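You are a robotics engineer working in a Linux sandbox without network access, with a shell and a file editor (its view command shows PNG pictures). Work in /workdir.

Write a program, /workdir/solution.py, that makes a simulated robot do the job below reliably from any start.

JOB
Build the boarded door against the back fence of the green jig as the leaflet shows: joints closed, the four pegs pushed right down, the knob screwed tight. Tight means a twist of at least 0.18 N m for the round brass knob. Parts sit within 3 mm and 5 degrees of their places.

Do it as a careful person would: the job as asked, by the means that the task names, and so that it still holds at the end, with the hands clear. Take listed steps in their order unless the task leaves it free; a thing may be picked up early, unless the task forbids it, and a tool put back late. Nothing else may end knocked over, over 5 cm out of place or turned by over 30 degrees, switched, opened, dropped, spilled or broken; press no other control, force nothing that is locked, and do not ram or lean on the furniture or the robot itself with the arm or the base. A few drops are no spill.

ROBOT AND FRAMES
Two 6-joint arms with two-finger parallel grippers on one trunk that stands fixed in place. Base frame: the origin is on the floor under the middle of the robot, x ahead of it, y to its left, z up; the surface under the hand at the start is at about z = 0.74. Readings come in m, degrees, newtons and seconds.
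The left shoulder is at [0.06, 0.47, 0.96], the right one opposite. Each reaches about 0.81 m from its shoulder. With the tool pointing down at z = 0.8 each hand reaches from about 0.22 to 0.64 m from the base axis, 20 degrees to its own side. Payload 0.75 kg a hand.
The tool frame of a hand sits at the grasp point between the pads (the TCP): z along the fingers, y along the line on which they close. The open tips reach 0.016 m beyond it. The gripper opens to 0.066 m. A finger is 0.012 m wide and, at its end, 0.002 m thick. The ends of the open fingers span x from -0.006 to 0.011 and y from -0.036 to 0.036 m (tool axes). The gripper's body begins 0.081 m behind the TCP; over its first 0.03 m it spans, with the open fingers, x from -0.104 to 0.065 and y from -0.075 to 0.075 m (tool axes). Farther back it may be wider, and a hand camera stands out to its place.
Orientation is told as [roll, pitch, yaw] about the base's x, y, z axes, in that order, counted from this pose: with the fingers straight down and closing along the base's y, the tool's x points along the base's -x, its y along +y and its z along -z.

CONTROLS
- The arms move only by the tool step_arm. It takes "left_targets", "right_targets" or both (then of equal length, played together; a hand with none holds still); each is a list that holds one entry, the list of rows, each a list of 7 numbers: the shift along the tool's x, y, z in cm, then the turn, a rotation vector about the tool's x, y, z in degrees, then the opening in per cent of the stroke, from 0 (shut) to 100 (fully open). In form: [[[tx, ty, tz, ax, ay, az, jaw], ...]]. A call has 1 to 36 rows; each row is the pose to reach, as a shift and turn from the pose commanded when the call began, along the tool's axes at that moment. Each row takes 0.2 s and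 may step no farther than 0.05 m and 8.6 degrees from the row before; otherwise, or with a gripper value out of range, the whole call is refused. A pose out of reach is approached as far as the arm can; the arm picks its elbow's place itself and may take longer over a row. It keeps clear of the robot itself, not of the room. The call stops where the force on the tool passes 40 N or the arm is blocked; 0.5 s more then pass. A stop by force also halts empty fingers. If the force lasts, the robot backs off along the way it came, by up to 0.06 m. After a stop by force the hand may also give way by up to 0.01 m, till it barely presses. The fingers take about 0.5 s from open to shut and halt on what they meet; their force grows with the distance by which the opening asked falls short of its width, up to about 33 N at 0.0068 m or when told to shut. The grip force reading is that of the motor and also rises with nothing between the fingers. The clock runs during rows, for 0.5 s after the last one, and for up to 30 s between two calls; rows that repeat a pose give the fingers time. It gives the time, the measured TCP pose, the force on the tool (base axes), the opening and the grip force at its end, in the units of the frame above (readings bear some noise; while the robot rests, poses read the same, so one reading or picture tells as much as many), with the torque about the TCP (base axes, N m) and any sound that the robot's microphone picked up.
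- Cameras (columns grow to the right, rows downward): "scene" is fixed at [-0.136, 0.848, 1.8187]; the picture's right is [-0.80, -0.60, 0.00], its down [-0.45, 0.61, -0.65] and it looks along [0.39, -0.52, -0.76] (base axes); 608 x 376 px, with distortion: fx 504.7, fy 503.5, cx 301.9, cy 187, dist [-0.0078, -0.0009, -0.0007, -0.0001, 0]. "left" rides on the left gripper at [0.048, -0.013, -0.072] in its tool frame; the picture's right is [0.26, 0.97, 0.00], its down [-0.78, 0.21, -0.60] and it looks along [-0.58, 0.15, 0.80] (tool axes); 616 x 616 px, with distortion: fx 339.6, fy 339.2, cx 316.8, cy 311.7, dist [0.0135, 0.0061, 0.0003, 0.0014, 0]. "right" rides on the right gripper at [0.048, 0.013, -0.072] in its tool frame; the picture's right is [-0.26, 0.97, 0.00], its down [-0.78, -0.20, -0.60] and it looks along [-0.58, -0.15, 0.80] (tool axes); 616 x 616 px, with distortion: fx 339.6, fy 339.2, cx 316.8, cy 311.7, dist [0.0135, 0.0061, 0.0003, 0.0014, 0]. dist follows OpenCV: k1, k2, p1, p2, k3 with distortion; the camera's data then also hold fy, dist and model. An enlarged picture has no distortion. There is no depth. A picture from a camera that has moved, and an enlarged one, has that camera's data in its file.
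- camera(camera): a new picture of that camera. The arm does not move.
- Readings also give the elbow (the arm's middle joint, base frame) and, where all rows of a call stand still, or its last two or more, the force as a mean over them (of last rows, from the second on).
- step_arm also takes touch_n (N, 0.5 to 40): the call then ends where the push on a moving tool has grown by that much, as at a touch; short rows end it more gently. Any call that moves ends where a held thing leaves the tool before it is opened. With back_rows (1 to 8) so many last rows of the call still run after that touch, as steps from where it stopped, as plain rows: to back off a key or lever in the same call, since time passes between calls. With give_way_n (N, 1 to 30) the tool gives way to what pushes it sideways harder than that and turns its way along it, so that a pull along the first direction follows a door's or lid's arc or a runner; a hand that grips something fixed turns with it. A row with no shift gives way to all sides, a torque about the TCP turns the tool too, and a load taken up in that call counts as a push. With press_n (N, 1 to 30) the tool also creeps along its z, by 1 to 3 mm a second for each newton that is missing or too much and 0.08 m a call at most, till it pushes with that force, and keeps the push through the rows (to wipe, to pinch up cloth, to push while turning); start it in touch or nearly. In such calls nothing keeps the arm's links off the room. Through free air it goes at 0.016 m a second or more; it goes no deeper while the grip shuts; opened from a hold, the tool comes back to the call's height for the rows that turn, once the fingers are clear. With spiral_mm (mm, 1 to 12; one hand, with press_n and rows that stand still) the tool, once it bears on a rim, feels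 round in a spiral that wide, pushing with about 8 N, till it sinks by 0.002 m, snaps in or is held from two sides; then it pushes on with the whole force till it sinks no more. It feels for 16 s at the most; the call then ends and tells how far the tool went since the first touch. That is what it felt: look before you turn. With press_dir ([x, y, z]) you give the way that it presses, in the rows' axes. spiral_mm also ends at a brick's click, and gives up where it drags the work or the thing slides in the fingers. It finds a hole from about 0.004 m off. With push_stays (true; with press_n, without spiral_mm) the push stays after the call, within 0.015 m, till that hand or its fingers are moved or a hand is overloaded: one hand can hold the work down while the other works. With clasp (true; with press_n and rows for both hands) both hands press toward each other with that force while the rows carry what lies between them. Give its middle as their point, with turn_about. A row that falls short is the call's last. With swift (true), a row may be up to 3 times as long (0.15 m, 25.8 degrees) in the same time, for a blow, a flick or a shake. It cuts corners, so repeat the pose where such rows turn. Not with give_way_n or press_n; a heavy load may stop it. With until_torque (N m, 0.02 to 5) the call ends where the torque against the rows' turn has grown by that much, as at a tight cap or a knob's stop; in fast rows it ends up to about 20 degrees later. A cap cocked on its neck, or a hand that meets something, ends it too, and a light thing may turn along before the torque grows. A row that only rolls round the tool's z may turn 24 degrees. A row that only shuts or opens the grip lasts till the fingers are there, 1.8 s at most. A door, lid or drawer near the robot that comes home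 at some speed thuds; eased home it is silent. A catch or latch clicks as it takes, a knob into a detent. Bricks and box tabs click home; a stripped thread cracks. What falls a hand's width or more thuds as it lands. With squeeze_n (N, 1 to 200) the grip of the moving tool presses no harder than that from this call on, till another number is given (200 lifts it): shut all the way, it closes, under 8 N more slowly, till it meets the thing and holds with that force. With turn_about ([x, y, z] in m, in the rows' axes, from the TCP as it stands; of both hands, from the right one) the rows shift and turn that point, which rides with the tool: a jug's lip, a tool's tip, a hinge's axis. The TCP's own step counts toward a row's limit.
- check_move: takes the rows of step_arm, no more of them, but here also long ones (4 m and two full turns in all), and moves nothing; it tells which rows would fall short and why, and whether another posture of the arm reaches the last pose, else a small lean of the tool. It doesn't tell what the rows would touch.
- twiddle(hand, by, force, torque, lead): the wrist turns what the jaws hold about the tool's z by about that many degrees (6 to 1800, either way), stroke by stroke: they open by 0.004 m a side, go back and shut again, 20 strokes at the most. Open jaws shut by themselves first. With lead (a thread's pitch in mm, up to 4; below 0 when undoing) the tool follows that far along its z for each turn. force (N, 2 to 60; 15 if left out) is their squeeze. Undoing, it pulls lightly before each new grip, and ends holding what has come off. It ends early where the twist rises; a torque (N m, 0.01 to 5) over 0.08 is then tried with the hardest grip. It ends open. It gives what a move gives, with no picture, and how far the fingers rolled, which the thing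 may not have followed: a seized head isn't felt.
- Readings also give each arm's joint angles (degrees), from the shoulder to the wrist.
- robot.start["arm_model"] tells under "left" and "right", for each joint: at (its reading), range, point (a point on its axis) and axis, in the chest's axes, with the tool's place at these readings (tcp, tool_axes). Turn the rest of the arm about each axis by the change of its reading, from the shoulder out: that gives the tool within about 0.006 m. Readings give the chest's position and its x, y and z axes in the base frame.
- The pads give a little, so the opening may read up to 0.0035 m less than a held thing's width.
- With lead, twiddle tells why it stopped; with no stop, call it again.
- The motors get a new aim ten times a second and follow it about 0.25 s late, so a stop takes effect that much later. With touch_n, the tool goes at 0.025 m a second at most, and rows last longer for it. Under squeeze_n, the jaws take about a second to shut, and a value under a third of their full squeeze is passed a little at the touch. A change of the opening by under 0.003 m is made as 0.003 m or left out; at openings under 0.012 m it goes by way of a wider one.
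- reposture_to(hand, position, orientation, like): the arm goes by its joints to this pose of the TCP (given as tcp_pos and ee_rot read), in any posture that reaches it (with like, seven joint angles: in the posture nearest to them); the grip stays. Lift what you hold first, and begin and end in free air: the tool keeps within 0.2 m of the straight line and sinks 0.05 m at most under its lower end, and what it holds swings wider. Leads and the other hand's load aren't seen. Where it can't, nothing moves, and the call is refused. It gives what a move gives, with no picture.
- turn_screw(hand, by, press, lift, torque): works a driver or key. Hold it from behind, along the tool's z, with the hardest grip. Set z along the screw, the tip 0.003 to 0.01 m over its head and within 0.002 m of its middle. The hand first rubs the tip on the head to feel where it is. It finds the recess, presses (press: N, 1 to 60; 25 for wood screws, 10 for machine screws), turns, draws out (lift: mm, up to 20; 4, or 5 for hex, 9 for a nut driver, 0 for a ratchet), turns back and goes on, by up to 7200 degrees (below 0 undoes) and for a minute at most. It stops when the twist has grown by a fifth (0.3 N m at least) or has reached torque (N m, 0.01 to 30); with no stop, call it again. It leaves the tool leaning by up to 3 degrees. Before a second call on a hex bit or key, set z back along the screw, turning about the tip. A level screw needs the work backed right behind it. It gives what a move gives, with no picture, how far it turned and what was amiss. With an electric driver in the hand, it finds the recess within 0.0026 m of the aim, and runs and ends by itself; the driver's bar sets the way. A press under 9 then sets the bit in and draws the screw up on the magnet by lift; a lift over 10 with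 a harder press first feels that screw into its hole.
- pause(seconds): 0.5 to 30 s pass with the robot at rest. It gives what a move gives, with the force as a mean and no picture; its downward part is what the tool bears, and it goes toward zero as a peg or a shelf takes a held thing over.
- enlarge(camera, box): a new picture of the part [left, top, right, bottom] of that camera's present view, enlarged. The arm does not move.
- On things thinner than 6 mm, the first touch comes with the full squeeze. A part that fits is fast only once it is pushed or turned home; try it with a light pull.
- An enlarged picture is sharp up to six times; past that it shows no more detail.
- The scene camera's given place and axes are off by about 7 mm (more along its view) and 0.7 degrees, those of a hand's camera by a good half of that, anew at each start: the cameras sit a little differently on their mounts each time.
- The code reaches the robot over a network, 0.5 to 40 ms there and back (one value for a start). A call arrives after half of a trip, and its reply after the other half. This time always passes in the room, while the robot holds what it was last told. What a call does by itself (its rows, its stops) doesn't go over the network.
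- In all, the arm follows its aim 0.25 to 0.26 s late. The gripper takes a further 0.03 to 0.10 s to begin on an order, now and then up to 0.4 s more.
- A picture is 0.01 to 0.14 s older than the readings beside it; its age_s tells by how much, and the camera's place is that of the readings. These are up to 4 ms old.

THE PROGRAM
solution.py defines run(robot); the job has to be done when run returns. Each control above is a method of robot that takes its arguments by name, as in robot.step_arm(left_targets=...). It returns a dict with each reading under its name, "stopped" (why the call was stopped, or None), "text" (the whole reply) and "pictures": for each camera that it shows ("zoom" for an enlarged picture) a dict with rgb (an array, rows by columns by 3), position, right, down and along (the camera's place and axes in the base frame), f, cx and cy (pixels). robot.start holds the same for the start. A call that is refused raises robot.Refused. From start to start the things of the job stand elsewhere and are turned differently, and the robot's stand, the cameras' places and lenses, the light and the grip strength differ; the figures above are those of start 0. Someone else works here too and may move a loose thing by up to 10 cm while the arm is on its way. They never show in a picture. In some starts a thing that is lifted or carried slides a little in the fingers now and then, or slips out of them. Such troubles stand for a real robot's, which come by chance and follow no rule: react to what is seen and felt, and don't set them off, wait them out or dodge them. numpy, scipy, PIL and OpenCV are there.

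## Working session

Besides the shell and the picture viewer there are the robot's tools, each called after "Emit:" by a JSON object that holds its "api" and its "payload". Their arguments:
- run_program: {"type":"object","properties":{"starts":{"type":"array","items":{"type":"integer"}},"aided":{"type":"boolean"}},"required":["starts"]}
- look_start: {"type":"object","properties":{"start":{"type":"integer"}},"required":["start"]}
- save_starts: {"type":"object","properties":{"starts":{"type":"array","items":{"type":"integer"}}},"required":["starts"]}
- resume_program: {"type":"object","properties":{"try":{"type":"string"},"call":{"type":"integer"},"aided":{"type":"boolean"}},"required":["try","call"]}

Start 0 reads:
t: 0.0
left_tcp_pos: [0.3357, 0.1128, 1.0472]
left_ee_rot: [1.0, 0.8, -0.1]
left_contact_force: [-0.2, 0.5, 0.0]
left_moment: [0.0, 0.07, -0.04]
left_opening: 0.0661
left_grasp_force: 0.0
left_joint angles: [52.3, 19.6, 0.0, 65.8, 0.1, 95.9, 52.2]
left_elbow: [0.1562, 0.3461, 1.2232]
right_tcp_pos: [0.3834, -0.1624, 0.9835]
right_ee_rot: [-0.9, 1.0, 0.3]
right_contact_force: [-0.4, -0.7, -0.4]
right_moment: [0.07, -0.03, 0.02]
right_opening: 0.0661
right_grasp_force: 0.0
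right_joint angles: [43.5, 19.0, 0.0, 78.9, 0.0, 83.5, 43.2]
right_elbow: [0.1721, -0.3639, 1.2243]
chest position: [-0.0, -0.0, 0.96]
chest axes: [[1.0, 0.0, 0.0], [0.0, 1.0, 0.0], [0.0, 0.0, 1.0]]
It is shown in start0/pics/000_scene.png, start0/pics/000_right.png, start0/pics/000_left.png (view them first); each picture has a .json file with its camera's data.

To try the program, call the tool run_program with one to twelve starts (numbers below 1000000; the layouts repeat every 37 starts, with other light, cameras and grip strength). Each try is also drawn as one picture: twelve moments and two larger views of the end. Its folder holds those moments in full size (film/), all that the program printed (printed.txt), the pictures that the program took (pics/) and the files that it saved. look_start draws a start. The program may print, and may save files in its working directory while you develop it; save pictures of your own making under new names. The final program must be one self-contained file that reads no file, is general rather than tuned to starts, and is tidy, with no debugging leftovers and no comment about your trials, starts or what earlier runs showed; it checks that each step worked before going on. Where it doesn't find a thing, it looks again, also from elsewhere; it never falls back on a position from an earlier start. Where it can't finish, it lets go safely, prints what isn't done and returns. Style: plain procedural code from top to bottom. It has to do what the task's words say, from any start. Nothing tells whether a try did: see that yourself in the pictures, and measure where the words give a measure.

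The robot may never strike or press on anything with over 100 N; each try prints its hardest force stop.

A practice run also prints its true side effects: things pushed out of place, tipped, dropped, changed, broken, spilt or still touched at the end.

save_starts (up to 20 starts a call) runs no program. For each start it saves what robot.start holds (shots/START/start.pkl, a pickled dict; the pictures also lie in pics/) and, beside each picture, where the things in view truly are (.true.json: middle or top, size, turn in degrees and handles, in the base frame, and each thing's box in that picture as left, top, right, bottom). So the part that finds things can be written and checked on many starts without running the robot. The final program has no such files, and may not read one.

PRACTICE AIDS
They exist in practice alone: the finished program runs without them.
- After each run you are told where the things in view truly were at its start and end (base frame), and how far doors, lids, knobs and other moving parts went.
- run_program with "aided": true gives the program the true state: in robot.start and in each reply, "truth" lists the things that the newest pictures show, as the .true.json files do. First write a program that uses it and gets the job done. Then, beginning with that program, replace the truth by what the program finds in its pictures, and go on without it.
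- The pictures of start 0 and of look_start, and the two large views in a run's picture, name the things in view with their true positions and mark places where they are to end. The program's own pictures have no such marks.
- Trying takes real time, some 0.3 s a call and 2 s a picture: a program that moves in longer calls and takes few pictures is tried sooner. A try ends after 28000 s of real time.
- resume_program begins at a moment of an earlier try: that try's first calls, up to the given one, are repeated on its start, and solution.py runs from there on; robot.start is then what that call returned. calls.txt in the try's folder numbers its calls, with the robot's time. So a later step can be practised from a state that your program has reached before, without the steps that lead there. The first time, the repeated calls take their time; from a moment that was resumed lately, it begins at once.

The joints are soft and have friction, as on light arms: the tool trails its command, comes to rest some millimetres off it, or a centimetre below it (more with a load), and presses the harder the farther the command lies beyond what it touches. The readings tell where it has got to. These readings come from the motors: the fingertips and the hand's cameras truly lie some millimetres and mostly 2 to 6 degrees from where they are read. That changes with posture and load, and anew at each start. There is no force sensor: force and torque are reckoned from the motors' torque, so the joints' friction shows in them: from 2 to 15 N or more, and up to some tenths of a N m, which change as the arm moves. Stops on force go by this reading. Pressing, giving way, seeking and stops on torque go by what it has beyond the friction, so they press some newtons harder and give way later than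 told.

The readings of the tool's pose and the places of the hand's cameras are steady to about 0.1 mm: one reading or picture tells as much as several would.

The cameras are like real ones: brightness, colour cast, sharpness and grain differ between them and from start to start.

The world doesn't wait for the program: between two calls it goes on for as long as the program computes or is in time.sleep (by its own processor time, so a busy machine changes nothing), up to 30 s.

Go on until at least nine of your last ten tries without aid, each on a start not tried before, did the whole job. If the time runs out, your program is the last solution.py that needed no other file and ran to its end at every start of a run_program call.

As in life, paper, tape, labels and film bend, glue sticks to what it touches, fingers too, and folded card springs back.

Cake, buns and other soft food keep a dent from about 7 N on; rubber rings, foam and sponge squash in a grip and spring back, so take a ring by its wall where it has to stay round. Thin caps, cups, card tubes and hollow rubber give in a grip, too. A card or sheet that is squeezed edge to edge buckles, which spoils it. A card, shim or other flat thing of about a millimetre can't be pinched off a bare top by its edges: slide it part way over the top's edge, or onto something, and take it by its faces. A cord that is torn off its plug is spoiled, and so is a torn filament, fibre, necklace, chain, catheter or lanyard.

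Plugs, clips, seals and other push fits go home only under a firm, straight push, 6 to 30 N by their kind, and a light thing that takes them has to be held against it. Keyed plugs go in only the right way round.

```bash
cd /workdir; ls -laR . | head -50; cat start0/pics/*.json; nproc; free -g; python3 -c "import cv2, scipy, numpy; print(cv2.__version__, scipy.__version__, numpy.__version__)"
```

```text
.:
total 16
drwxr-xr-x  4 agent agent 4096 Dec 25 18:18 .
drwxr-xr-x 22 root  root  4096 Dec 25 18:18 ..
drwxr-xr-x  2 agent agent 4096 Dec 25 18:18 pics
drwxr-xr-x  3 agent agent 4096 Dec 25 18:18 start0

./pics:
total 8
drwxr-xr-x 2 agent agent 4096 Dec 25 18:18 .
drwxr-xr-x 4 agent agent 4096 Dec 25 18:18 ..

./start0:
total 12
drwxr-xr-x 3 agent agent 4096 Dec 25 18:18 .
drwxr-xr-x 4 agent agent 4096 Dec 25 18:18 ..
drwxr-xr-x 2 agent agent 4096 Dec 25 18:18 pics

./start0/pics:
total 1396
drwxr-xr-x 2 agent agent   4096 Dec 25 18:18 .
drwxr-xr-x 3 agent agent   4096 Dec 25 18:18 ..
-rw-r--r-- 1 agent agent    273 Jan  1  1970 000_left.json
-rw-r--r-- 1 agent agent 536598 Jan  1  1970 000_left.png
-rw-r--r-- 1 agent agent    277 Jan  1  1970 000_right.json
-rw-r--r-- 1 agent agent 476811 Jan  1  1970 000_right.png
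-rw-r--r-- 1 agent agent    279 Jan  1  1970 000_scene.json
-rw-r--r-- 1 agent agent 385608 Jan  1  1970 000_scene.png
{"position": [0.2887, 0.099, 1.1205], "right": [-0.2528, 0.9673, 0.0201], "down": [0.7849, 0.193, 0.5888], "along": [0.5657, 0.1647, -0.8081], "f": 339.6, "cx": 316.8, "cy": 311.7, "fy": 339.2, "dist": [0.0135, 0.0061, 0.0003, 0.0014, 0], "model": "radial", "age_s": 0.116}{"position": [0.3361, -0.1489, 1.0557], "right": [0.2507, 0.9679, -0.0196], "down": [0.7875, -0.192, 0.5857], "along": [0.5631, -0.1623, -0.8103], "f": 339.6, "cx": 316.8, "cy": 311.7, "fy": 339.2, "dist": [0.0135, 0.0061, 0.0003, 0.0014, 0], "model": "radial", "age_s": 0.106}{"position": [-0.136, 0.848, 1.8187], "right": [-0.8019, -0.5975, 0.0], "down": [-0.4519, 0.6065, -0.6542], "along": [0.3909, -0.5246, -0.7563], "f": 504.7, "cx": 301.9, "cy": 187.0, "fy": 503.5, "dist": [-0.0078, -0.0009, -0.0007, -0.0001, 0], "model": "radial", "age_s": 0.108}2
               total        used        free      shared  buff/cache   available
Mem:               3           0           3           0           0           3
Swap:              0           0           0
4.12.0 1.16.1 2.3.5
```

View /workdir/start0/pics/000_scene.png

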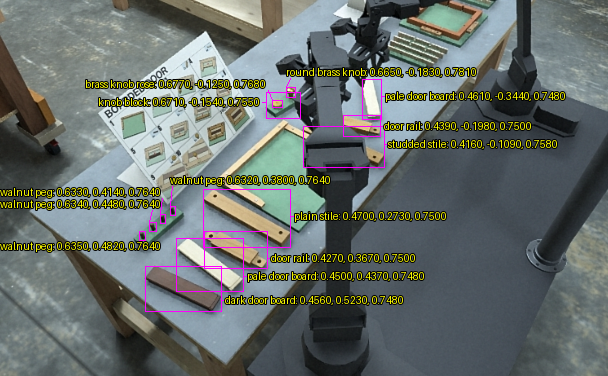

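View /workdir/start0/pics/000_right.png

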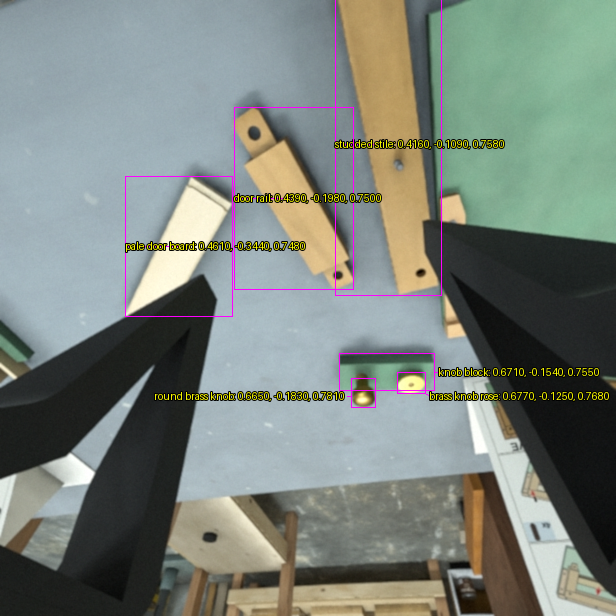

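View /workdir/start0/pics/000_left.png

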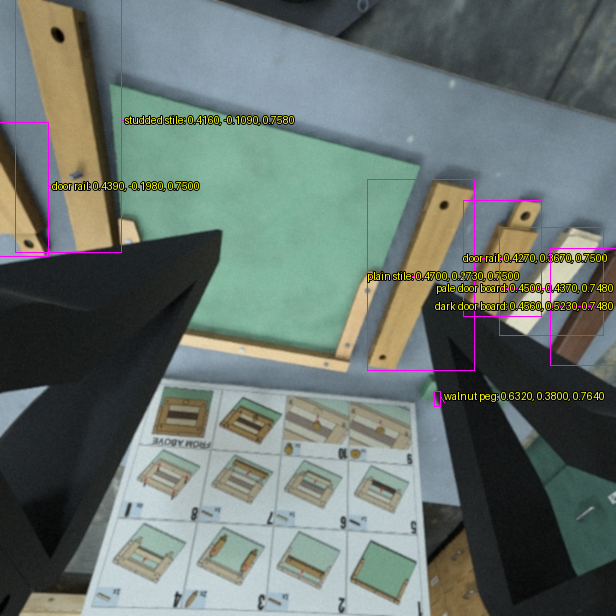

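Emit:
{"api": "save_starts", "payload": {"starts": [0,1,2,3,4,5,6,7,8,9,10,11,12,13,14,15,16,17,18,19]}}

```text
shots/0: start.pkl, pics/000_scene.true.json, pics/000_right.true.json, pics/000_left.true.json
shots/1: start.pkl, pics/000_scene.true.json, pics/000_right.true.json, pics/000_left.true.json
shots/2: start.pkl, pics/000_scene.true.json, pics/000_right.true.json, pics/000_left.true.json
shots/3: start.pkl, pics/000_scene.true.json, pics/000_right.true.json, pics/000_left.true.json
shots/4: start.pkl, pics/000_scene.true.json, pics/000_right.true.json, pics/000_left.true.json
shots/5: start.pkl, pics/000_scene.true.json, pics/000_right.true.json, pics/000_left.true.json
shots/6: start.pkl, pics/000_scene.true.json, pics/000_right.true.json, pics/000_left.true.json
shots/7: start.pkl, pics/000_scene.true.json, pics/000_right.true.json, pics/000_left.true.json
shots/8: start.pkl, pics/000_scene.true.json, pics/000_right.true.json, pics/000_left.true.json
shots/9: start.pkl, pics/000_scene.true.json, pics/000_right.true.json, pics/000_left.true.json
shots/10: start.pkl, pics/000_scene.true.json, pics/000_right.true.json, pics/000_left.true.json
shots/11: start.pkl, pics/000_scene.true.json, pics/000_right.true.json, pics/000_left.true.json
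shots/12: start.pkl, pics/000_scene.true.json, pics/000_right.true.json, pics/000_left.true.json
shots/13: start.pkl, pics/000_scene.true.json, pics/000_right.true.json, pics/000_left.true.json
shots/14: start.pkl, pics/000_scene.true.json, pics/000_right.true.json, pics/000_left.true.json
shots/15: start.pkl, pics/000_scene.true.json, pics/000_right.true.json, pics/000_left.true.json
shots/16: start.pkl, pics/000_scene.true.json, pics/000_right.true.json, pics/000_left.true.json
shots/17: start.pkl, pics/000_scene.true.json, pics/000_right.true.json, pics/000_left.true.json
shots/18: start.pkl, pics/000_scene.true.json, pics/000_right.true.json, pics/000_left.true.json
shots/19: start.pkl, pics/000_scene.true.json, pics/000_right.true.json, pics/000_left.true.json
```

```bash
cd /workdir; cat > solution.py <<'EOF'
import numpy as np, pickle
from PIL import Image
def run(robot):
    s = robot.start
    print({k:(v if k not in('pictures',) else None) for k,v in s.items()})
    for i,box in enumerate([[90,380,430,616],[130,380,280,480],[270,380,420,480],[110,440,270,530],[260,440,420,540],[90,510,260,616],[250,516,430,616]]):
        r = robot.enlarge(camera='left', box=box)
        print(r['pictures']['zoom']['rgb'].shape)
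    for box in [[100,30,260,200],[100,80,400,330]]:
        r = robot.enlarge(camera='scene', box=box)
        print(r['pictures']['zoom']['rgb'].shape)
    print({k:(v if k not in('pictures',) else None) for k,v in r.items()})
    print({k:v for k,v in r['pictures']['zoom'].items() if k!='rgb'})
EOF
```

```text
(no output)
```

Emit:
{"api": "run_program", "payload": {"starts": [0], "aided": true}}

```text
start 0: the program ran to its end; ended at 0 s after 9 calls; force stops 0; side effects: none; picture: runs/002_start0/film.png
truly, at the start (base frame, m): plain stile middle [0.47, 0.273, 0.75], turned 2.0 degrees; studded stile middle [0.416, -0.109, 0.758], turned 3.0 degrees; door rail middle [0.427, 0.367, 0.75], turned -85.0 degrees; door rail middle [0.439, -0.198, 0.75], turned -76.0 degrees; pale door board middle [0.45, 0.437, 0.748], turned -2.0 degrees; dark door board middle [0.456, 0.523, 0.748], turned 10.0 degrees; pale door board middle [0.461, -0.344, 0.748], turned 129.0 degrees; walnut peg middle [0.635, 0.482, 0.764], turned -92.0 degrees; walnut peg middle [0.634, 0.448, 0.764], turned -92.0 degrees; walnut peg middle [0.633, 0.414, 0.764], turned -92.0 degrees; walnut peg middle [0.632, 0.38, 0.764], turned -92.0 degrees; brass knob rose middle [0.677, -0.125, 0.768], turned -101.0 degrees; round brass knob middle [0.665, -0.183, 0.781], turned -101.0 degrees; knob block middle [0.671, -0.154, 0.755], turned -101.0 degrees
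truly, at the end (base frame, m): plain stile middle [0.47, 0.273, 0.75], turned 2.0 degrees; studded stile middle [0.416, -0.109, 0.758], turned 3.0 degrees; door rail middle [0.427, 0.367, 0.75], turned -85.0 degrees; door rail middle [0.439, -0.198, 0.75], turned -76.0 degrees; pale door board middle [0.45, 0.437, 0.748], turned -2.0 degrees; dark door board middle [0.456, 0.523, 0.748], turned 10.0 degrees; pale door board middle [0.461, -0.344, 0.748], turned 129.0 degrees; walnut peg middle [0.635, 0.482, 0.764], turned -92.0 degrees; walnut peg middle [0.634, 0.448, 0.764], turned -92.0 degrees; walnut peg middle [0.633, 0.414, 0.764], turned -92.0 degrees; walnut peg middle [0.632, 0.38, 0.764], turned -92.0 degrees; brass knob rose middle [0.677, -0.125, 0.768], turned -101.0 degrees; round brass knob middle [0.665, -0.183, 0.781], turned -101.0 degrees; knob block middle [0.671, -0.154, 0.755], turned -101.0 degrees
3)
(616, 616, 3)
(616, 616, 3)
(616, 616, 3)
(616, 616, 3)
(616, 616, 3)
(616, 616, 3)
(378, 608, 3)
(378, 608, 3)
{'stopped': None, 'text': '1.50 times; it has an f, cx and cy of its own', '1.50 times; it has an f, cx and cy of its own': '', 'truth': [{'name': 'plain stile', 'centre': [0.47, 0.273, 0.75], 'size': [0.26, 0.04, 0.02], 'yaw': 2.0, 'tilt': 0, 'foot_top_z': [0.74, 0.76]}, {'name': 'studded stile', 'centre': [0.416, -0.109, 0.758], 'size': [0.26, 0.04, 0.035], 'yaw': 3.0, 'tilt': 0, 'foot_top_z': [0.74, 0.775]}, {'name': 'door rail', 'centre': [0.427, 0.367, 0.75], 'size': [0.04, 0.18, 0.02], 'yaw': -85.0, 'tilt': 0, 'foot_top_z': [0.74, 0.76]}, {'name': 'door rail', 'centre': [0.439, -0.198, 0.75], 'size': [0.04, 0.18, 0.02], 'yaw': -76.0, 'tilt': 0, 'foot_top_z': [0.74, 0.76]}, {'name': 'pale door board', 'centre': [0.45, 0.437, 0.748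], 'size': [0.192, 0.04, 0.016], 'yaw': -2.0, 'tilt': 0, 'foot_top_z': [0.74, 0.756]}, {'name': 'dark door board', 'centre': [0.456, 0.523, 0.748], 'size': [0.192, 0.04, 0.016], 'yaw': 10.0, 'tilt': 0, 'foot_top_z': [0.74, 0.756]}, {'name': 'pale door board', 'centre': [0.461, -0.344, 0.748], 'size': [0.192, 0.04, 0.016], 'yaw': 129.0, 'tilt': 0, 'foot_top_z': [0.74, 0.756]}, {'name': 'walnut peg', 'centre': [0.635, 0.482, 0.764], 'size': [0.01, 0.01, 0.036], 'yaw': -92.0, 'tilt': 0, 'foot_top_z': [0.746, 0.782]}, {'name': 'walnut peg', 'centre': [0.634, 0.448, 0.764], 'size': [0.01, 0.01, 0.036], 'yaw': -92.0, 'tilt': 0, 'foot_top_z': [0.746, 0.782]}, {'name': 'walnut peg', 'centre': [0.633, 0.414, 0.764], 'size': [0.01, 0.01, 0.036], 'yaw': -92.0, 'tilt': 0, 'foot_top_z': [0.746, 0.782]}, {'name': 'walnut peg', 'centre': [0.632, 0.38, 0.764], 'size': [0.01, 0.01, 0.036], 'yaw': -92.0, 'tilt': 0, 'foot_top_z': [0.746, 0.782]}, {'name': 'brass knob rose', 'centre': [0.677, -0.125, 0.768], 'size': [0.032, 0.032, 0.005], 'yaw': -101.0, 'tilt': 0, 'foot_top_z': [0.766, 0.771]}, {'name': 'round brass knob', 'centre': [0.665, -0.183, 0.781], 'size': [0.028, 0.028, 0.03], 'yaw': -101.0, 'tilt': 0, 'foot_top_z': [0.766, 0.796]}, {'name': 'knob block', 'centre': [0.671, -0.154, 0.755], 'size': [0.116, 0.048, 0.03], 'yaw': -101.0, 'tilt': 0, 'foot_top_z': [0.74, 0.77]}], 'pictures': None}
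{'position': array([-0.136 ,  0.848 ,  1.8187]), 'right': array([-0.8019, -0.5975,  0.    ]), 'down': array([-0.4519,  0.6065, -0.6542]), 'along': array([ 0.3909, -0.5246, -0.7563]), 'f': 759.0, 'cx': 382.2, 'cy': 161.3, 'age_s': 0.127}
```

```bash
cd /workdir; ls -R runs | head -40; head -c 6000 runs/002_start0/printed.txt; cat shots/0/pics/000_scene.true.json
```

```text
runs:
002_start0

runs/002_start0:
calls.txt
film
film.png
pics
printed.txt
solution.py

runs/002_start0/film:
00_0s.png
01_0s.png
02_0s.png
03_0s.png
04_0s.png
05_0s.png
06_0s.png
07_0s.png
08_0s.png
09_0s.png
10_0s.png
11_0s.png

runs/002_start0/pics:
000_left.json
000_left.png
000_right.json
000_right.png
000_scene.json
000_scene.png
001_zoom.json
001_zoom.png
002_zoom.json
002_zoom.png
003_zoom.json
003_zoom.png
004_zoom.json
004_zoom.png
{'stopped': None, 'text': 't: 0.0\nleft_tcp_pos: [0.3357, 0.1128, 1.0472]\nleft_ee_rot: [1.0, 0.8, -0.1]\nleft_contact_force: [-0.2, 0.5, 0.0]\nleft_moment: [0.0, 0.07, -0.04]\nleft_opening: 0.0661\nleft_grasp_force: 0.0\nleft_joint angles: [52.3, 19.6, 0.0, 65.8, 0.1, 95.9, 52.2]\nleft_elbow: [0.1562, 0.3461, 1.2232]\nright_tcp_pos: [0.3834, -0.1624, 0.9835]\nright_ee_rot: [-0.9, 1.0, 0.3]\nright_contact_force: [-0.4, -0.7, -0.4]\nright_moment: [0.07, -0.03, 0.02]\nright_opening: 0.0661\nright_grasp_force: 0.0\nright_joint angles: [43.5, 19.0, 0.0, 78.9, 0.0, 83.5, 43.2]\nright_elbow: [0.1721, -0.3639, 1.2243]\nchest position: [-0.0, -0.0, 0.96]\nchest axes: [[1.0, 0.0, 0.0], [0.0, 1.0, 0.0], [0.0, 0.0, 1.0]]', 't': 0.0, 'left_tcp_pos': [0.3357, 0.1128, 1.0472], 'left_ee_rot': [1.0, 0.8, -0.1], 'left_contact_force': [-0.2, 0.5, 0.0], 'left_moment': [0.0, 0.07, -0.04], 'left_opening': 0.0661, 'left_grasp_force': 0.0, 'left_joint angles': [52.3, 19.6, 0.0, 65.8,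 0.1, 95.9, 52.2], 'left_elbow': [0.1562, 0.3461, 1.2232], 'right_tcp_pos': [0.3834, -0.1624, 0.9835], 'right_ee_rot': [-0.9, 1.0, 0.3], 'right_contact_force': [-0.4, -0.7, -0.4], 'right_moment': [0.07, -0.03, 0.02], 'right_opening': 0.0661, 'right_grasp_force': 0.0, 'right_joint angles': [43.5, 19.0, 0.0, 78.9, 0.0, 83.5, 43.2], 'right_elbow': [0.1721, -0.3639, 1.2243], 'chest position': [-0.0, -0.0, 0.96], 'chest axes': [[1.0, 0.0, 0.0], [0.0, 1.0, 0.0], [0.0, 0.0, 1.0]], 'truth': [{'name': 'plain stile', 'centre': [0.47, 0.273, 0.75], 'size': [0.26, 0.04, 0.02], 'yaw': 2.0, 'tilt': 0, 'foot_top_z': [0.74, 0.76]}, {'name': 'studded stile', 'centre': [0.416, -0.109, 0.758], 'size': [0.26, 0.04, 0.035], 'yaw': 3.0, 'tilt': 0, 'foot_top_z': [0.74, 0.775]}, {'name': 'door rail', 'centre': [0.427, 0.367, 0.75], 'size': [0.04, 0.18, 0.02], 'yaw': -85.0, 'tilt': 0, 'foot_top_z': [0.74, 0.76]}, {'name': 'door rail', 'centre': [0.439, -0.198, 0.75], 'size': [0.04, 0.18, 0.02], 'yaw': -76.0, 'tilt': 0, 'foot_top_z': [0.74, 0.76]}, {'name': 'pale door board', 'centre': [0.45, 0.437, 0.748], 'size': [0.192, 0.04, 0.016], 'yaw': -2.0, 'tilt': 0, 'foot_top_z': [0.74, 0.756]}, {'name': 'dark door board', 'centre': [0.456, 0.523, 0.748], 'size': [0.192, 0.04, 0.016], 'yaw': 10.0, 'tilt': 0, 'foot_top_z': [0.74, 0.756]}, {'name': 'pale door board', 'centre': [0.461, -0.344, 0.748], 'size': [0.192, 0.04, 0.016], 'yaw': 129.0, 'tilt': 0, 'foot_top_z': [0.74, 0.756]}, {'name': 'walnut peg', 'centre': [0.635, 0.482, 0.764], 'size': [0.01, 0.01, 0.036], 'yaw': -92.0, 'tilt': 0, 'foot_top_z': [0.746, 0.782]}, {'name': 'walnut peg', 'centre': [0.634, 0.448, 0.764], 'size': [0.01, 0.01, 0.036], 'yaw': -92.0, 'tilt': 0, 'foot_top_z': [0.746, 0.782]}, {'name': 'walnut peg', 'centre': [0.633, 0.414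, 0.764], 'size': [0.01, 0.01, 0.036], 'yaw': -92.0, 'tilt': 0, 'foot_top_z': [0.746, 0.782]}, {'name': 'walnut peg', 'centre': [0.632, 0.38, 0.764], 'size': [0.01, 0.01, 0.036], 'yaw': -92.0, 'tilt': 0, 'foot_top_z': [0.746, 0.782]}, {'name': 'brass knob rose', 'centre': [0.677, -0.125, 0.768], 'size': [0.032, 0.032, 0.005], 'yaw': -101.0, 'tilt': 0, 'foot_top_z': [0.766, 0.771]}, {'name': 'round brass knob', 'centre': [0.665, -0.183, 0.781], 'size': [0.028, 0.028, 0.03], 'yaw': -101.0, 'tilt': 0, 'foot_top_z': [0.766, 0.796]}, {'name': 'knob block', 'centre': [0.671, -0.154, 0.755], 'size': [0.116, 0.048, 0.03], 'yaw': -101.0, 'tilt': 0, 'foot_top_z': [0.74, 0.77]}], 'pictures': None, 'arm_model': {'left': {'at': [52.33, 19.58, 0.0, 65.79, 0.07, 95.89, 52.15], 'range': [[-175.0, 175.0], [-104.0, 70.0], [0.0, 0.0], [2.0, 178.0], [-175.0, 175.0], [-105.0, 126.0], [-175.0, 175.0]], 'point': [[0.06, 0.47, -0.048], [0.06, 0.47, 0.0], [0.06, 0.47, 0.0], [0.1557, 0.346, 0.2627], [0.2776, 0.1882, 0.2788], [0.3385, 0.1093, 0.2869], [0.337, 0.111, 0.1822]], 'axis': [[0.0, 0.0, -1.0], [0.7916, 0.6111, 0.0], [0.0, 0.0, 0.0], [0.7916, 0.6111, 0.0], [-0.6091, 0.789, -0.0807], [0.7916, 0.611, -0.0012], [0.0143, -0.0167, 0.9998]], 'slides': [False, False, False, False, False, False, False], 'tcp': [0.3357, 0.1126, 0.0872], 'tool_axes': [[-0.9999, 0.0023, 0.0136], [0.0025, 0.9999, 0.0166], [-0.0135, 0.0167, -0.9998]]}, 'right': {'at': [43.54, 18.98, 0.0, 78.9, 0.03, 83.5, 43.16], 'range': [[-175.0, 175.0], [-104.0, 70.0], [0.0, 0.0], [2.0, 178.0], [-175.0, 175.0], [-105.0, 126.0], [-175.0, 175.0]], 'point': [[0.06, -0.47, -0.0481], [0.06, -0.47, 0.0], [0.06, -0.47, 0.0], [0.1716, -0.364, 0.2643], [0.3152, -0.2275, 0.2369], [0.387, -0.1593, 0.2232], [0.3851, -0.161, 0.1185]], 'axis': [[0.0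, 0.0, 1.0], [-0.6889, 0.7249, 0.0], [0.0, 0.0, 0.0], [-0.6889, 0.7249, 0.0], [0.718, 0.6824, -0.1371], [-0.6888, 0.7249, 0.0006], [-0.0178, -0.0162, -0.9997]], 'slides': [False, False, False, False, False, False, False], 'tcp': [0.3835, -0.1625, 0.0235], 'tool_axes': [[-0.9998, -0.0057, 0.0171], [-0.006, 0.9999, -0.0161], [-0.017, -0.0162, -0.9997]]}}}
(616, 616, 3)
(616, 616, 3)
(616, 616, 3)
(616, 616, 3)
(616, 616, 3)
(616, 616, 3)
(616, 616, 3)
(378, 608, 3)
(378, 608, 3)
{'stopped': None, 'text': '1.50 times; it has an f, cx and cy of its own', '1.50 times; it has an f, cx and cy of its own': '', 'truth': [{'name': 'plain stile', 'centre': [0.47, 0.273, 0.75], 'size': [0.26, 0.04, 0.02], 'yaw': 2.0, 'tilt': 0, 'foot_top_z': [0.74, 0.76]}, {'name': 'studded stile', 'centre': [0.416, -0.109, 0.758], 'size': [0.26, 0.04, 0.035], 'yaw': 3.0, 'tilt': 0, 'foot_top_z': [0.74, 0.775]}, {'name': 'door rail', 'centre': [0.427, 0.367, 0.75], 'size': [0.04, 0.18, 0.02], 'yaw': -85.0, 'tilt': 0, 'foot_top_z': [0.74, 0.76]}, {'name': 'door rail', 'centre': [0.439, -0.198, 0.75], 'size': [0.04, 0.18, 0.02], 'yaw': -76.0, 'tilt': 0, 'foot_top_z': [0.74, 0.76]}, {'name': 'pale door board', 'centre': [0.45, 0.437, 0.748], 'size': [0.192, 0.04, 0.016], 'yaw': -2.0, 'tilt': 0, 'foot_top_z': [0.74, 0.756]}, {'name': 'dark door board', 'centre': [0.456, 0.523, 0.748], 'size': [0.192, 0.04, 0.016], 'yaw': 10.0, {"time_s": 0.0, "things": [{"name": "plain stile", "centre": [0.47, 0.273, 0.75], "size": [0.26, 0.04, 0.02], "yaw": 2.0, "tilt": 0, "foot_top_z": [0.74, 0.76], "box": [203, 189, 290, 247]}, {"name": "studded stile", "centre": [0.416, -0.109, 0.758], "size": [0.26, 0.04, 0.035], "yaw": 3.0, "tilt": 0, "foot_top_z": [0.74, 0.775], "box": [303, 126, 384, 167]}, {"name": "door rail",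 "centre": [0.427, 0.367, 0.75], "size": [0.04, 0.18, 0.02], "yaw": -85.0, "tilt": 0, "foot_top_z": [0.74, 0.76], "box": [204, 231, 267, 268]}, {"name": "door rail", "centre": [0.439, -0.198, 0.75], "size": [0.04, 0.18, 0.02], "yaw": -76.0, "tilt": 0, "foot_top_z": [0.74, 0.76], "box": [343, 115, 380, 136]}, {"name": "pale door board", "centre": [0.45, 0.437, 0.748], "size": [0.192, 0.04, 0.016], "yaw": -2.0, "tilt": 0, "foot_top_z": [0.74, 0.756], "box": [176, 238, 243, 291]}, {"name": "dark door board", "centre": [0.456, 0.523, 0.748], "size": [0.192, 0.04, 0.016], "yaw": 10.0, "tilt": 0, "foot_top_z": [0.74, 0.756], "box": [145, 266, 221, 311]}, {"name": "pale door board", "centre": [0.461, -0.344, 0.748], "size": [0.192, 0.04, 0.016], "yaw": 129.0, "tilt": 0, "foot_top_z": [0.74, 0.756], "box": [362, 79, 381, 119]}, {"name": "walnut peg", "centre": [0.635, 0.482, 0.764], "size": [0.01, 0.01, 0.036], "yaw": -92.0, "tilt": 0, "foot_top_z": [0.746, 0.782], "box": [139, 231, 145, 240]}, {"name": "walnut peg", "centre": [0.634, 0.448, 0.764], "size": [0.01, 0.01, 0.036], "yaw": -92.0, "tilt": 0, "foot_top_z": [0.746, 0.782], "box": [149, 222, 156, 231]}, {"name": "walnut peg", "centre": [0.633, 0.414, 0.764], "size": [0.01, 0.01, 0.036], "yaw": -92.0, "tilt": 0, "foot_top_z": [0.746, 0.782], "box": [160, 214, 165, 223]}, {"name": "walnut peg", "centre": [0.632, 0.38, 0.764], "size": [0.01, 0.01, 0.036], "yaw": -92.0, "tilt": 0, "foot_top_z": [0.746, 0.782], "box": [170, 206, 175, 215]}, {"name": "brass knob rose", "centre": [0.677, -0.125, 0.768], "size": [0.032, 0.032, 0.005], "yaw": -101.0, "tilt": 0, "foot_top_z": [0.766, 0.771], "box": [272, 100, 282, 107]}, {"name": "round brass knob", "centre": [0.665, -0.183, 0.781], "size": [0.028, 0.028, 0.03], "yaw": -101.0, "tilt":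 0, "foot_top_z": [0.766, 0.796], "box": [286, 87, 295, 97]}, {"name": "knob block", "centre": [0.671, -0.154, 0.755], "size": [0.116, 0.048, 0.03], "yaw": -101.0, "tilt": 0, "foot_top_z": [0.74, 0.77], "box": [266, 92, 300, 118]}]}
```

```bash
cd /workdir; python3 -c "
from PIL import Image
import glob
for i in range(1,8):
    im=Image.open(f'runs/002_start0/pics/00{i}_zoom.png').rotate(180); im.save(f'pics/leaf{i}.png')
W=Image.new('RGB',(1232,1232))
for k,i in enumerate([7,6,5,4]):
    W.paste(Image.open(f'pics/leaf{i}.png'),((k%2)*616,(k//2)*616))
W.save('pics/leafA.png')
W=Image.new('RGB',(1232,616))
for k,i in enumerate([3,2]):
    W.paste(Image.open(f'pics/leaf{i}.png'),((k%2)*616,(k//2)*616))
W.save('pics/leafB.png')
"
```

```text
(no output)
```

View /workdir/pics/leafA.png

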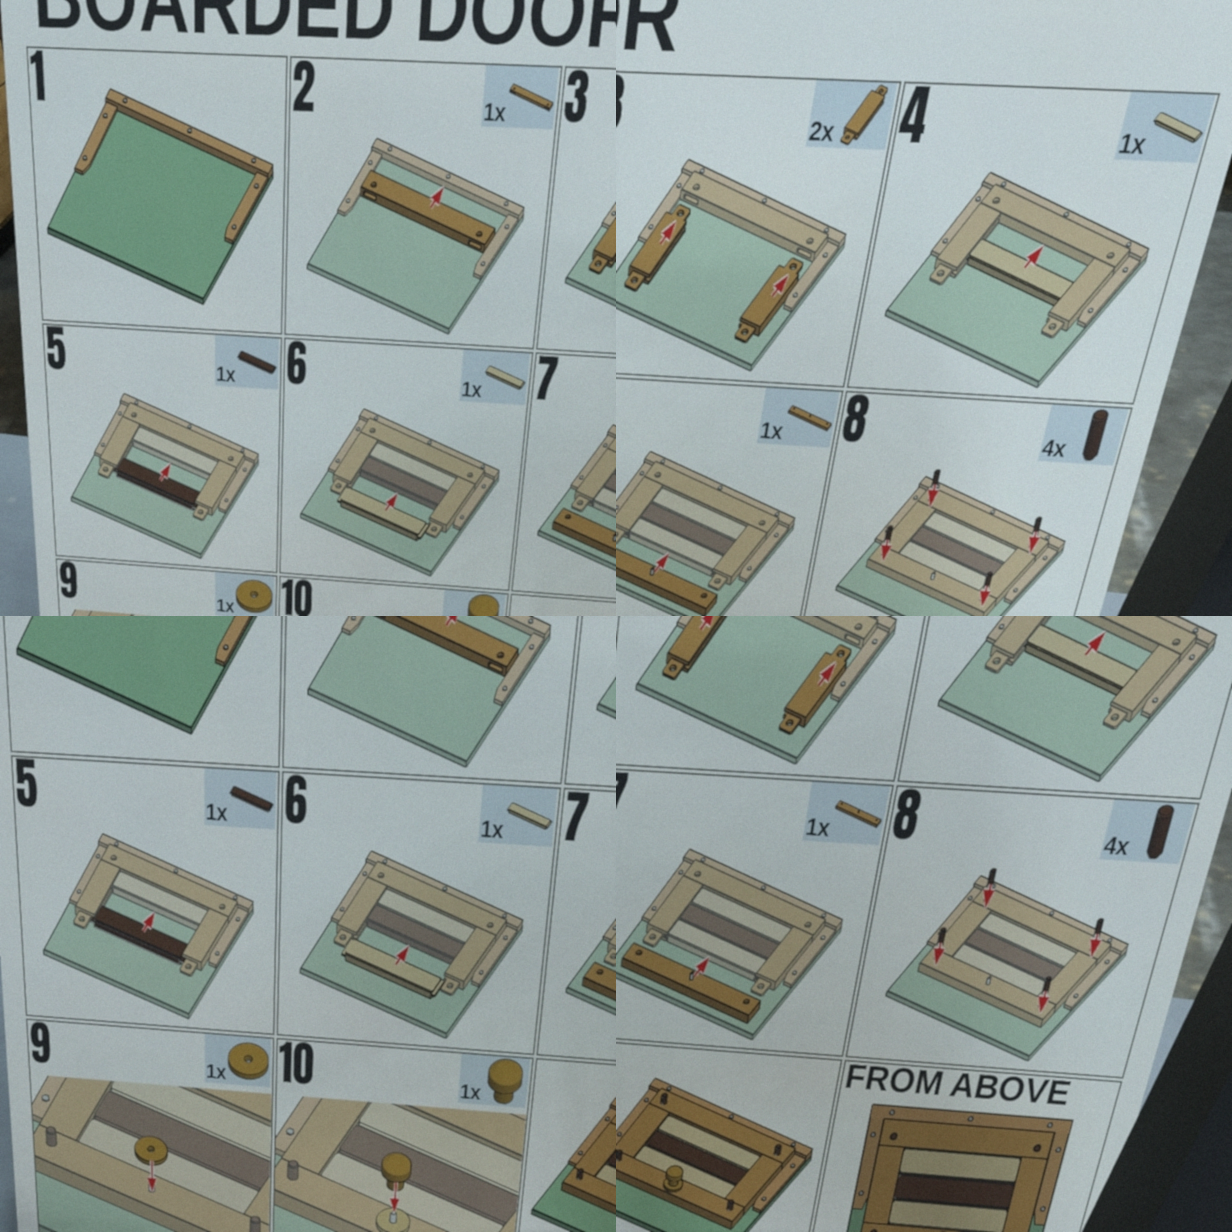

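View /workdir/pics/leafB.png

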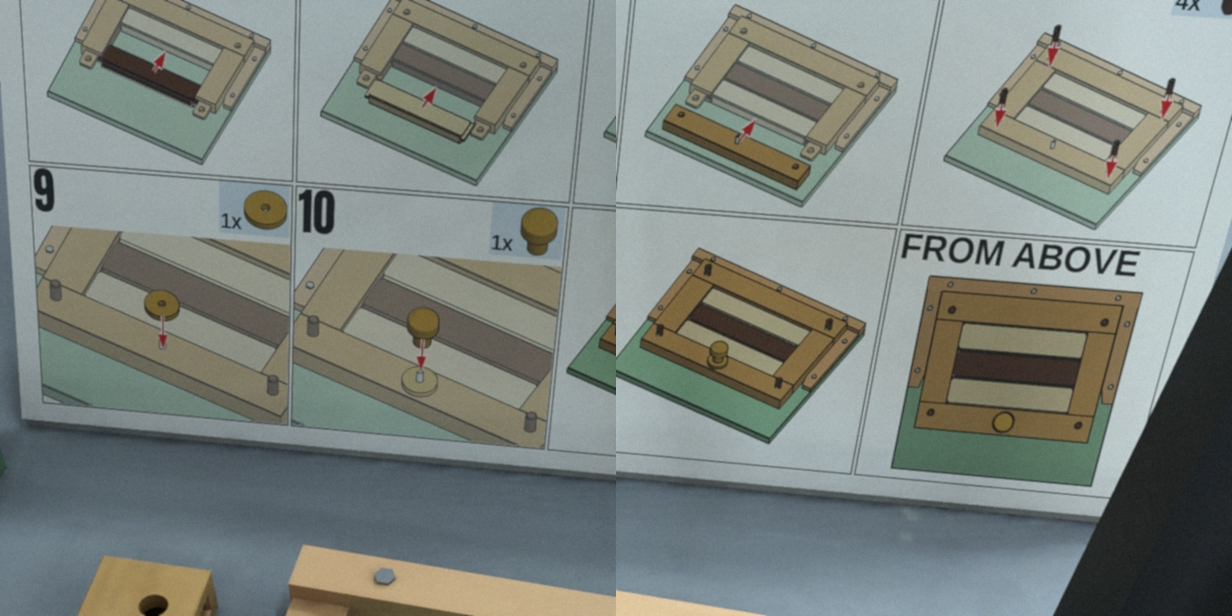

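View /workdir/runs/002_start0/film.png

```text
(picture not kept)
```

```bash
cd /workdir; python3 -c "
from PIL import Image
import json,pickle
for part in range(2):
    W=Image.new('RGB',(608*3,376*4))
    for k in range(10):
        i=part*10+k
        W.paste(Image.open(f'shots/{i}/pics/000_scene.png'),((k%3)*608,(k//3)*376))
    W.save(f'pics/scenes{part}.png')
for i in range(20):
    s=pickle.load(open(f'shots/{i}/start.pkl','rb'))
    print(i, s['left_tcp_pos'], s['right_tcp_pos'], s['pictures']['scene']['position'], s['chest position'], s['arm_model']['left']['point'][1], s['arm_model']['right']['point'][1])
    t=json.load(open(f'shots/{i}/pics/000_scene.true.json'))['things']
    print('   ', '; '.join('%s %s %d'%(x['name'].replace('door ','').replace('walnut ','').replace('brass ',''),x['centre'][:2],x['yaw']) for x in t if 'peg' not in x['name']), [x['centre'] for x in t if 'peg' in x['name']][::3])
"
```

```text
0 [0.3357, 0.1128, 1.0472] [0.3834, -0.1624, 0.9835] [-0.136   0.848   1.8187] [-0.0, -0.0, 0.96] [0.06, 0.47, 0.0] [0.06, -0.47, 0.0]
    plain stile [0.47, 0.273] 2; studded stile [0.416, -0.109] 3; rail [0.427, 0.367] -85; rail [0.439, -0.198] -76; pale board [0.45, 0.437] -2; dark board [0.456, 0.523] 10; pale board [0.461, -0.344] 129; knob rose [0.677, -0.125] -101; round knob [0.665, -0.183] -101; knob block [0.671, -0.154] -101 [[0.635, 0.482, 0.764], [0.632, 0.38, 0.764]]
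1 [0.3477, 0.0592, 1.0147] [0.3851, -0.2884, 1.0093] [0.1375 0.7438 1.4287] [0.0001, -0.0, 0.9601] [0.06, 0.47, 0.0] [0.06, -0.47, 0.0]
    plain stile [0.508, 0.181] 3; studded stile [0.459, -0.225] 177; rail [0.497, 0.258] -89; rail [0.451, -0.338] 81; pale board [0.424, 0.324] -5; dark board [0.455, 0.435] -174; pale board [0.44, -0.469] 144; knob rose [0.605, -0.355] -96; round knob [0.598, -0.414] -96; knob block [0.601, -0.385] -96 [[0.583, 0.326, 0.758], [0.688, 0.26, 0.764]]
2 [0.2879, 0.0229, 1.0391] [0.3532, -0.2773, 1.0818] [ 0.0225 -0.8127  1.375 ] [0.0001, 0.0001, 0.9601] [0.06, 0.47, 0.0] [0.06, -0.47, 0.0]
    plain stile [0.457, 0.196] 2; studded stile [0.418, -0.22] 1; rail [0.4, 0.26] -90; rail [0.379, -0.325] 75; pale board [0.372, 0.319] 1; dark board [0.372, 0.395] -167; pale board [0.389, -0.454] -29; knob rose [0.602, -0.35] -101; round knob [0.591, -0.409] -101; knob block [0.597, -0.379] -101 [[0.567, 0.374, 0.764], [0.575, 0.272, 0.764]]
3 [0.313, 0.1652, 1.0514] [0.3212, -0.1471, 1.0206] [ 0.1141 -0.4811  1.5952] [0.0001, -0.0, 0.96] [0.06, 0.47, 0.0] [0.06, -0.47, 0.0]
    plain stile [0.383, 0.321] -9; studded stile [0.468, -0.07] -178; rail [0.396, 0.4] -88; rail [0.35, -0.18] 83; pale board [0.358, 0.467] -1; dark board [0.341, 0.582] -13; pale board [0.331, -0.275] -166; knob rose [0.559, -0.2] -84; round knob [0.565, -0.26] -84; knob block [0.562, -0.23] -84 [[0.551, 0.506, 0.764], [0.612, 0.338, 0.758]]
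4 [0.3135, 0.1642, 1.0831] [0.3872, -0.1532, 0.9753] [-0.3218 -0.9758  2.012 ] [0.0001, 0.0001, 0.96] [0.06, 0.47, 0.0] [0.06, -0.47, 0.0]
    plain stile [0.378, 0.261] 5; studded stile [0.396, -0.121] 11; rail [0.39, 0.349] -91; rail [0.403, -0.209] 90; pale board [0.358, 0.428] 5; dark board [0.336, 0.538] -15; pale board [0.349, -0.274] -179; knob rose [0.667, -0.21] -120; round knob [0.637, -0.262] -120; knob block [0.652, -0.236] -120 [[0.574, 0.477, 0.764]]
5 [0.3815, 0.1699, 0.9891] [0.2723, -0.0975, 1.0547] [-0.0071  1.137   1.6927] [-0.0, 0.0002, 0.9601] [0.06, 0.47, 0.0] [0.06, -0.47, 0.0]
    plain stile [0.368, 0.321] -172; studded stile [0.407, -0.065] -174; rail [0.332, 0.396] 90; rail [0.397, -0.171] -104; pale board [0.368, 0.486] -5; dark board [0.515, 0.602] 3; pale board [0.469, -0.36] -19; knob rose [0.543, -0.201] -80; round knob [0.553, -0.261] -80; leaflet [0.711, 0.054] -92; knob block [0.548, -0.231] -80 [[0.542, 0.521, 0.764], [0.573, 0.315, 0.758]]
6 [0.351, 0.0265, 0.9532] [0.2967, -0.3426, 1.0409] [-0.1302  0.7656  1.8484] [-0.0, 0.0, 0.9597] [0.06, 0.47, 0.0] [0.06, -0.47, 0.0]
    plain stile [0.45, 0.137] 0; studded stile [0.462, -0.283] -176; rail [0.371, 0.214] -94; rail [0.405, -0.356] 96; pale board [0.338, 0.298] -6; dark board [0.409, 0.396] -18; pale board [0.337, -0.514] 92; knob rose [0.583, -0.406] -96; round knob [0.577, -0.466] -96; knob block [0.58, -0.436] -96; leaflet [0.738, -0.14] -94 [[0.558, 0.329, 0.764], [0.574, 0.228, 0.764]]
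7 [0.3252, 0.1388, 1.0504] [0.3579, -0.2158, 1.0023] [ 1.5000e-03 -9.0060e-01  2.2954e+00] [0.0002, 0.0, 0.9602] [0.06, 0.47, 0.0] [0.06, -0.47, 0.0]
    plain stile [0.558, 0.276] 4; studded stile [0.455, -0.13] 175; rail [0.469, 0.366] -95; rail [0.378, -0.344] -125; pale board [0.417, 0.453] 6; dark board [0.397, 0.532] 179; pale board [0.518, -0.315] -89; knob rose [0.585, -0.221] -82; round knob [0.593, -0.281] -82; knob block [0.589, -0.251] -82 [[0.661, 0.495, 0.758]]
8 [0.2765, 0.086, 1.0602] [0.3462, -0.2339, 1.0308] [ 0.1186 -0.5125  1.6848] [0.0, 0.0, 0.9599] [0.06, 0.47, 0.0] [0.06, -0.47, 0.0]
    plain stile [0.454, 0.221] 180; studded stile [0.42, -0.168] -172; rail [0.328, 0.289] -95; rail [0.43, -0.264] 96; pale board [0.414, 0.379] 5; dark board [0.329, 0.497] 6; pale board [0.402, -0.386] -157; knob rose [0.606, -0.304] -119; round knob [0.577, -0.356] -119; knob block [0.591, -0.33] -119 [[0.582, 0.443, 0.764], [0.612, 0.297, 0.758]]
9 [0.3483, 0.0563, 1.0127] [0.3646, -0.2739, 0.9789] [ 0.1514 -0.5603  1.702 ] [0.0002, 0.0001, 0.96] [0.06, 0.47, 0.0] [0.06, -0.47, 0.0]
    plain stile [0.422, 0.193] -2; studded stile [0.488, -0.22] -178; rail [0.45, 0.26] -90; rail [0.438, -0.31] 88; pale board [0.419, 0.334] -172; dark board [0.43, 0.411] 2; pale board [0.442, -0.447] 107; knob rose [0.695, -0.268] -108; round knob [0.677, -0.325] -108; knob block [0.686, -0.296] -108 [[0.528, 0.14, 0.758]]
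10 [0.3398, 0.097, 0.9817] [0.3554, -0.219, 0.9922] [0.3515 0.6665 1.67  ] [0.0001, 0.0, 0.9599] [0.06, 0.47, 0.0] [0.06, -0.47, 0.0]
    plain stile [0.494, 0.233] -8; studded stile [0.553, -0.426] -174; rail [0.5, 0.31] -90; rail [0.482, -0.193] -116; pale board [0.475, 0.395] 14; dark board [0.497, 0.48] 178; pale board [0.438, -0.33] 9; knob rose [0.652, -0.286] -80; round knob [0.663, -0.345] -80; knob block [0.658, -0.315] -80 [[0.712, 0.36, 0.758], [0.684, 0.295, 0.758]]
11 [0.3363, 0.1079, 1.0145] [0.3089, -0.1713, 1.0557] [-0.2174  1.0441  1.7122] [0.0001, 0.0001, 0.9601] [0.06, 0.47, 0.0] [0.06, -0.47, 0.0]
    plain stile [0.333, 0.287] -173; studded stile [0.413, -0.101] -179; rail [0.35, 0.36] -90; rail [0.389, -0.197] 95; pale board [0.349, 0.433] 4; dark board [0.294, 0.539] -12; pale board [0.308, -0.323] 3; knob rose [0.53, -0.225] -71; round knob [0.55, -0.282] -71; knob block [0.54, -0.254] -71; leaflet [0.714, 0.041] -84 [[0.515, 0.506, 0.764], [0.57, 0.278, 0.758]]
12 [0.3719, 0.6507, 0.9452] [0.3549, -0.2212, 1.0692] [-0.0258  0.8017  2.0398] [-0.0001, 0.0001, 0.96] [0.06, 0.47, 0.0] [0.06, -0.47, 0.0]
    plain stile [0.455, 0.178] 3; studded stile [0.466, -0.239] 177; rail [0.431, 0.268] -94; rail [0.477, -0.36] 85; pale board [0.421, 0.333] 1; dark board [0.368, 0.412] 6; pale board [0.431, -0.477] 35; knob rose [0.686, -0.248] -105; round knob [0.671, -0.306] -105 [[0.693, 0.301, 0.758]]
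13 [0.3504, 0.0355, 0.9531] [0.4388, -0.288, 1.0002] [-0.0275  0.8271  1.8586] [-0.0, -0.0, 0.96] [0.06, 0.47, 0.0] [0.06, -0.47, 0.0]
    plain stile [0.57, 0.187] 5; studded stile [0.423, -0.211] 178; rail [0.336, 0.262] -88; rail [0.372, -0.277] 88; pale board [0.4, 0.333] 0; dark board [0.349, 0.422] -163; pale board [0.392, -0.435] 137; knob rose [0.522, -0.376] -85; round knob [0.527, -0.436] -85; knob block [0.524, -0.406] -85; leaflet [0.722, -0.089] -94 [[0.483, 0.271, 0.758], [0.632, 0.265, 0.764]]
14 [0.286, 0.0415, 1.0582] [0.3581, -0.2144, 1.0394] [-0.3751  0.7831  2.2235] [-0.0001, 0.0001, 0.9598] [0.06, 0.47, 0.0] [0.06, -0.47, 0.0]
    plain stile [0.438, 0.179] -11; studded stile [0.48, -0.218] 178; rail [0.436, 0.269] -90; rail [0.387, -0.305] 82; pale board [0.419, 0.344] 3; dark board [0.428, 0.433] 2; pale board [0.362, -0.457] 136; knob rose [0.704, -0.319] -108; round knob [0.685, -0.376] -108 [[0.695, 0.362, 0.758]]
15 [0.2842, 0.0536, 1.0407] [0.3608, -0.2109, 1.0274] [ 0.1533 -0.6252  1.6661] [-0.0, -0.0001, 0.9603] [0.06, 0.47, 0.0] [0.06, -0.47, 0.0]
    plain stile [0.452, 0.235] -4; studded stile [0.48, -0.183] 174; rail [0.439, 0.313] -90; rail [0.42, -0.287] 93; pale board [0.4, 0.383] 6; dark board [0.438, 0.469] -7; pale board [0.446, -0.453] 136; knob rose [0.64, -0.278] -91; round knob [0.639, -0.338] -91; knob block [0.64, -0.308] -91 [[0.563, 0.419, 0.756]]
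16 [0.3548, 0.679, 0.9692] [0.3874, -0.2532, 0.9996] [0.1968 1.0448 1.9399] [0.0001, -0.0001, 0.96] [0.06, 0.47, 0.0] [0.06, -0.47, 0.0]
    plain stile [0.56, 0.211] -2; studded stile [0.578, -0.173] -180; rail [0.513, 0.316] -86; rail [0.402, -0.356] -31; pale board [0.438, 0.382] 1; dark board [0.481, 0.474] 11; pale board [0.592, -0.393] -99; knob rose [0.73, -0.263] -102; round knob [0.718, -0.322] -102; knob block [0.724, -0.292] -102 [[0.644, 0.442, 0.764], [0.702, 0.35, 0.758]]
17 [0.3468, 0.0626, 1.0017] [0.3798, -0.2434, 1.0563] [0.1428 0.8049 1.3982] [-0.0, -0.0001, 0.96] [0.06, 0.47, 0.0] [0.06, -0.47, 0.0]
    plain stile [0.539, 0.152] -2; studded stile [0.507, -0.233] -177; rail [0.388, 0.253] -81; rail [0.396, -0.331] 96; pale board [0.441, 0.336] 1; dark board [0.429, 0.44] -155; pale board [0.441, -0.43] 16; knob rose [0.626, -0.308] -94; round knob [0.622, -0.368] -94; knob block [0.624, -0.338] -94 [[0.585, 0.363, 0.764], [0.655, 0.269, 0.758]]
18 [0.3472, 0.0622, 1.0294] [0.35, -0.2283, 1.0381] [-0.0577  1.1311  2.1406] [-0.0, 0.0001, 0.96] [0.06, 0.47, 0.0] [0.06, -0.47, 0.0]
    plain stile [0.748, 0.34] 109; studded stile [0.42, -0.22] -1; rail [0.359, 0.166] 72; rail [0.382, -0.297] 81; pale board [0.445, 0.314] 168; dark board [0.425, 0.443] 6; pale board [0.419, -0.458] 118; knob rose [0.603, -0.277] -68; round knob [0.626, -0.332] -68; knob block [0.614, -0.305] -68 [[0.563, 0.433, 0.758]]
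19 [0.2865, 0.0414, 1.0659] [0.3634, -0.2863, 0.9796] [ 0.1555 -0.5635  1.7043] [-0.0001, 0.0001, 0.9601] [0.06, 0.47, 0.0] [0.06, -0.47, 0.0]
    plain stile [0.442, 0.171] 8; studded stile [0.42, -0.234] 176; rail [0.36, 0.262] -90; rail [0.376, -0.307] 90; pale board [0.384, 0.334] 1; dark board [0.513, 0.437] -179; pale board [0.387, -0.447] 111; knob rose [0.54, -0.349] -67; round knob [0.563, -0.404] -67; knob block [0.551, -0.377] -67; leaflet [0.711, -0.05] -84 [[0.621, 0.319, 0.758]]
```

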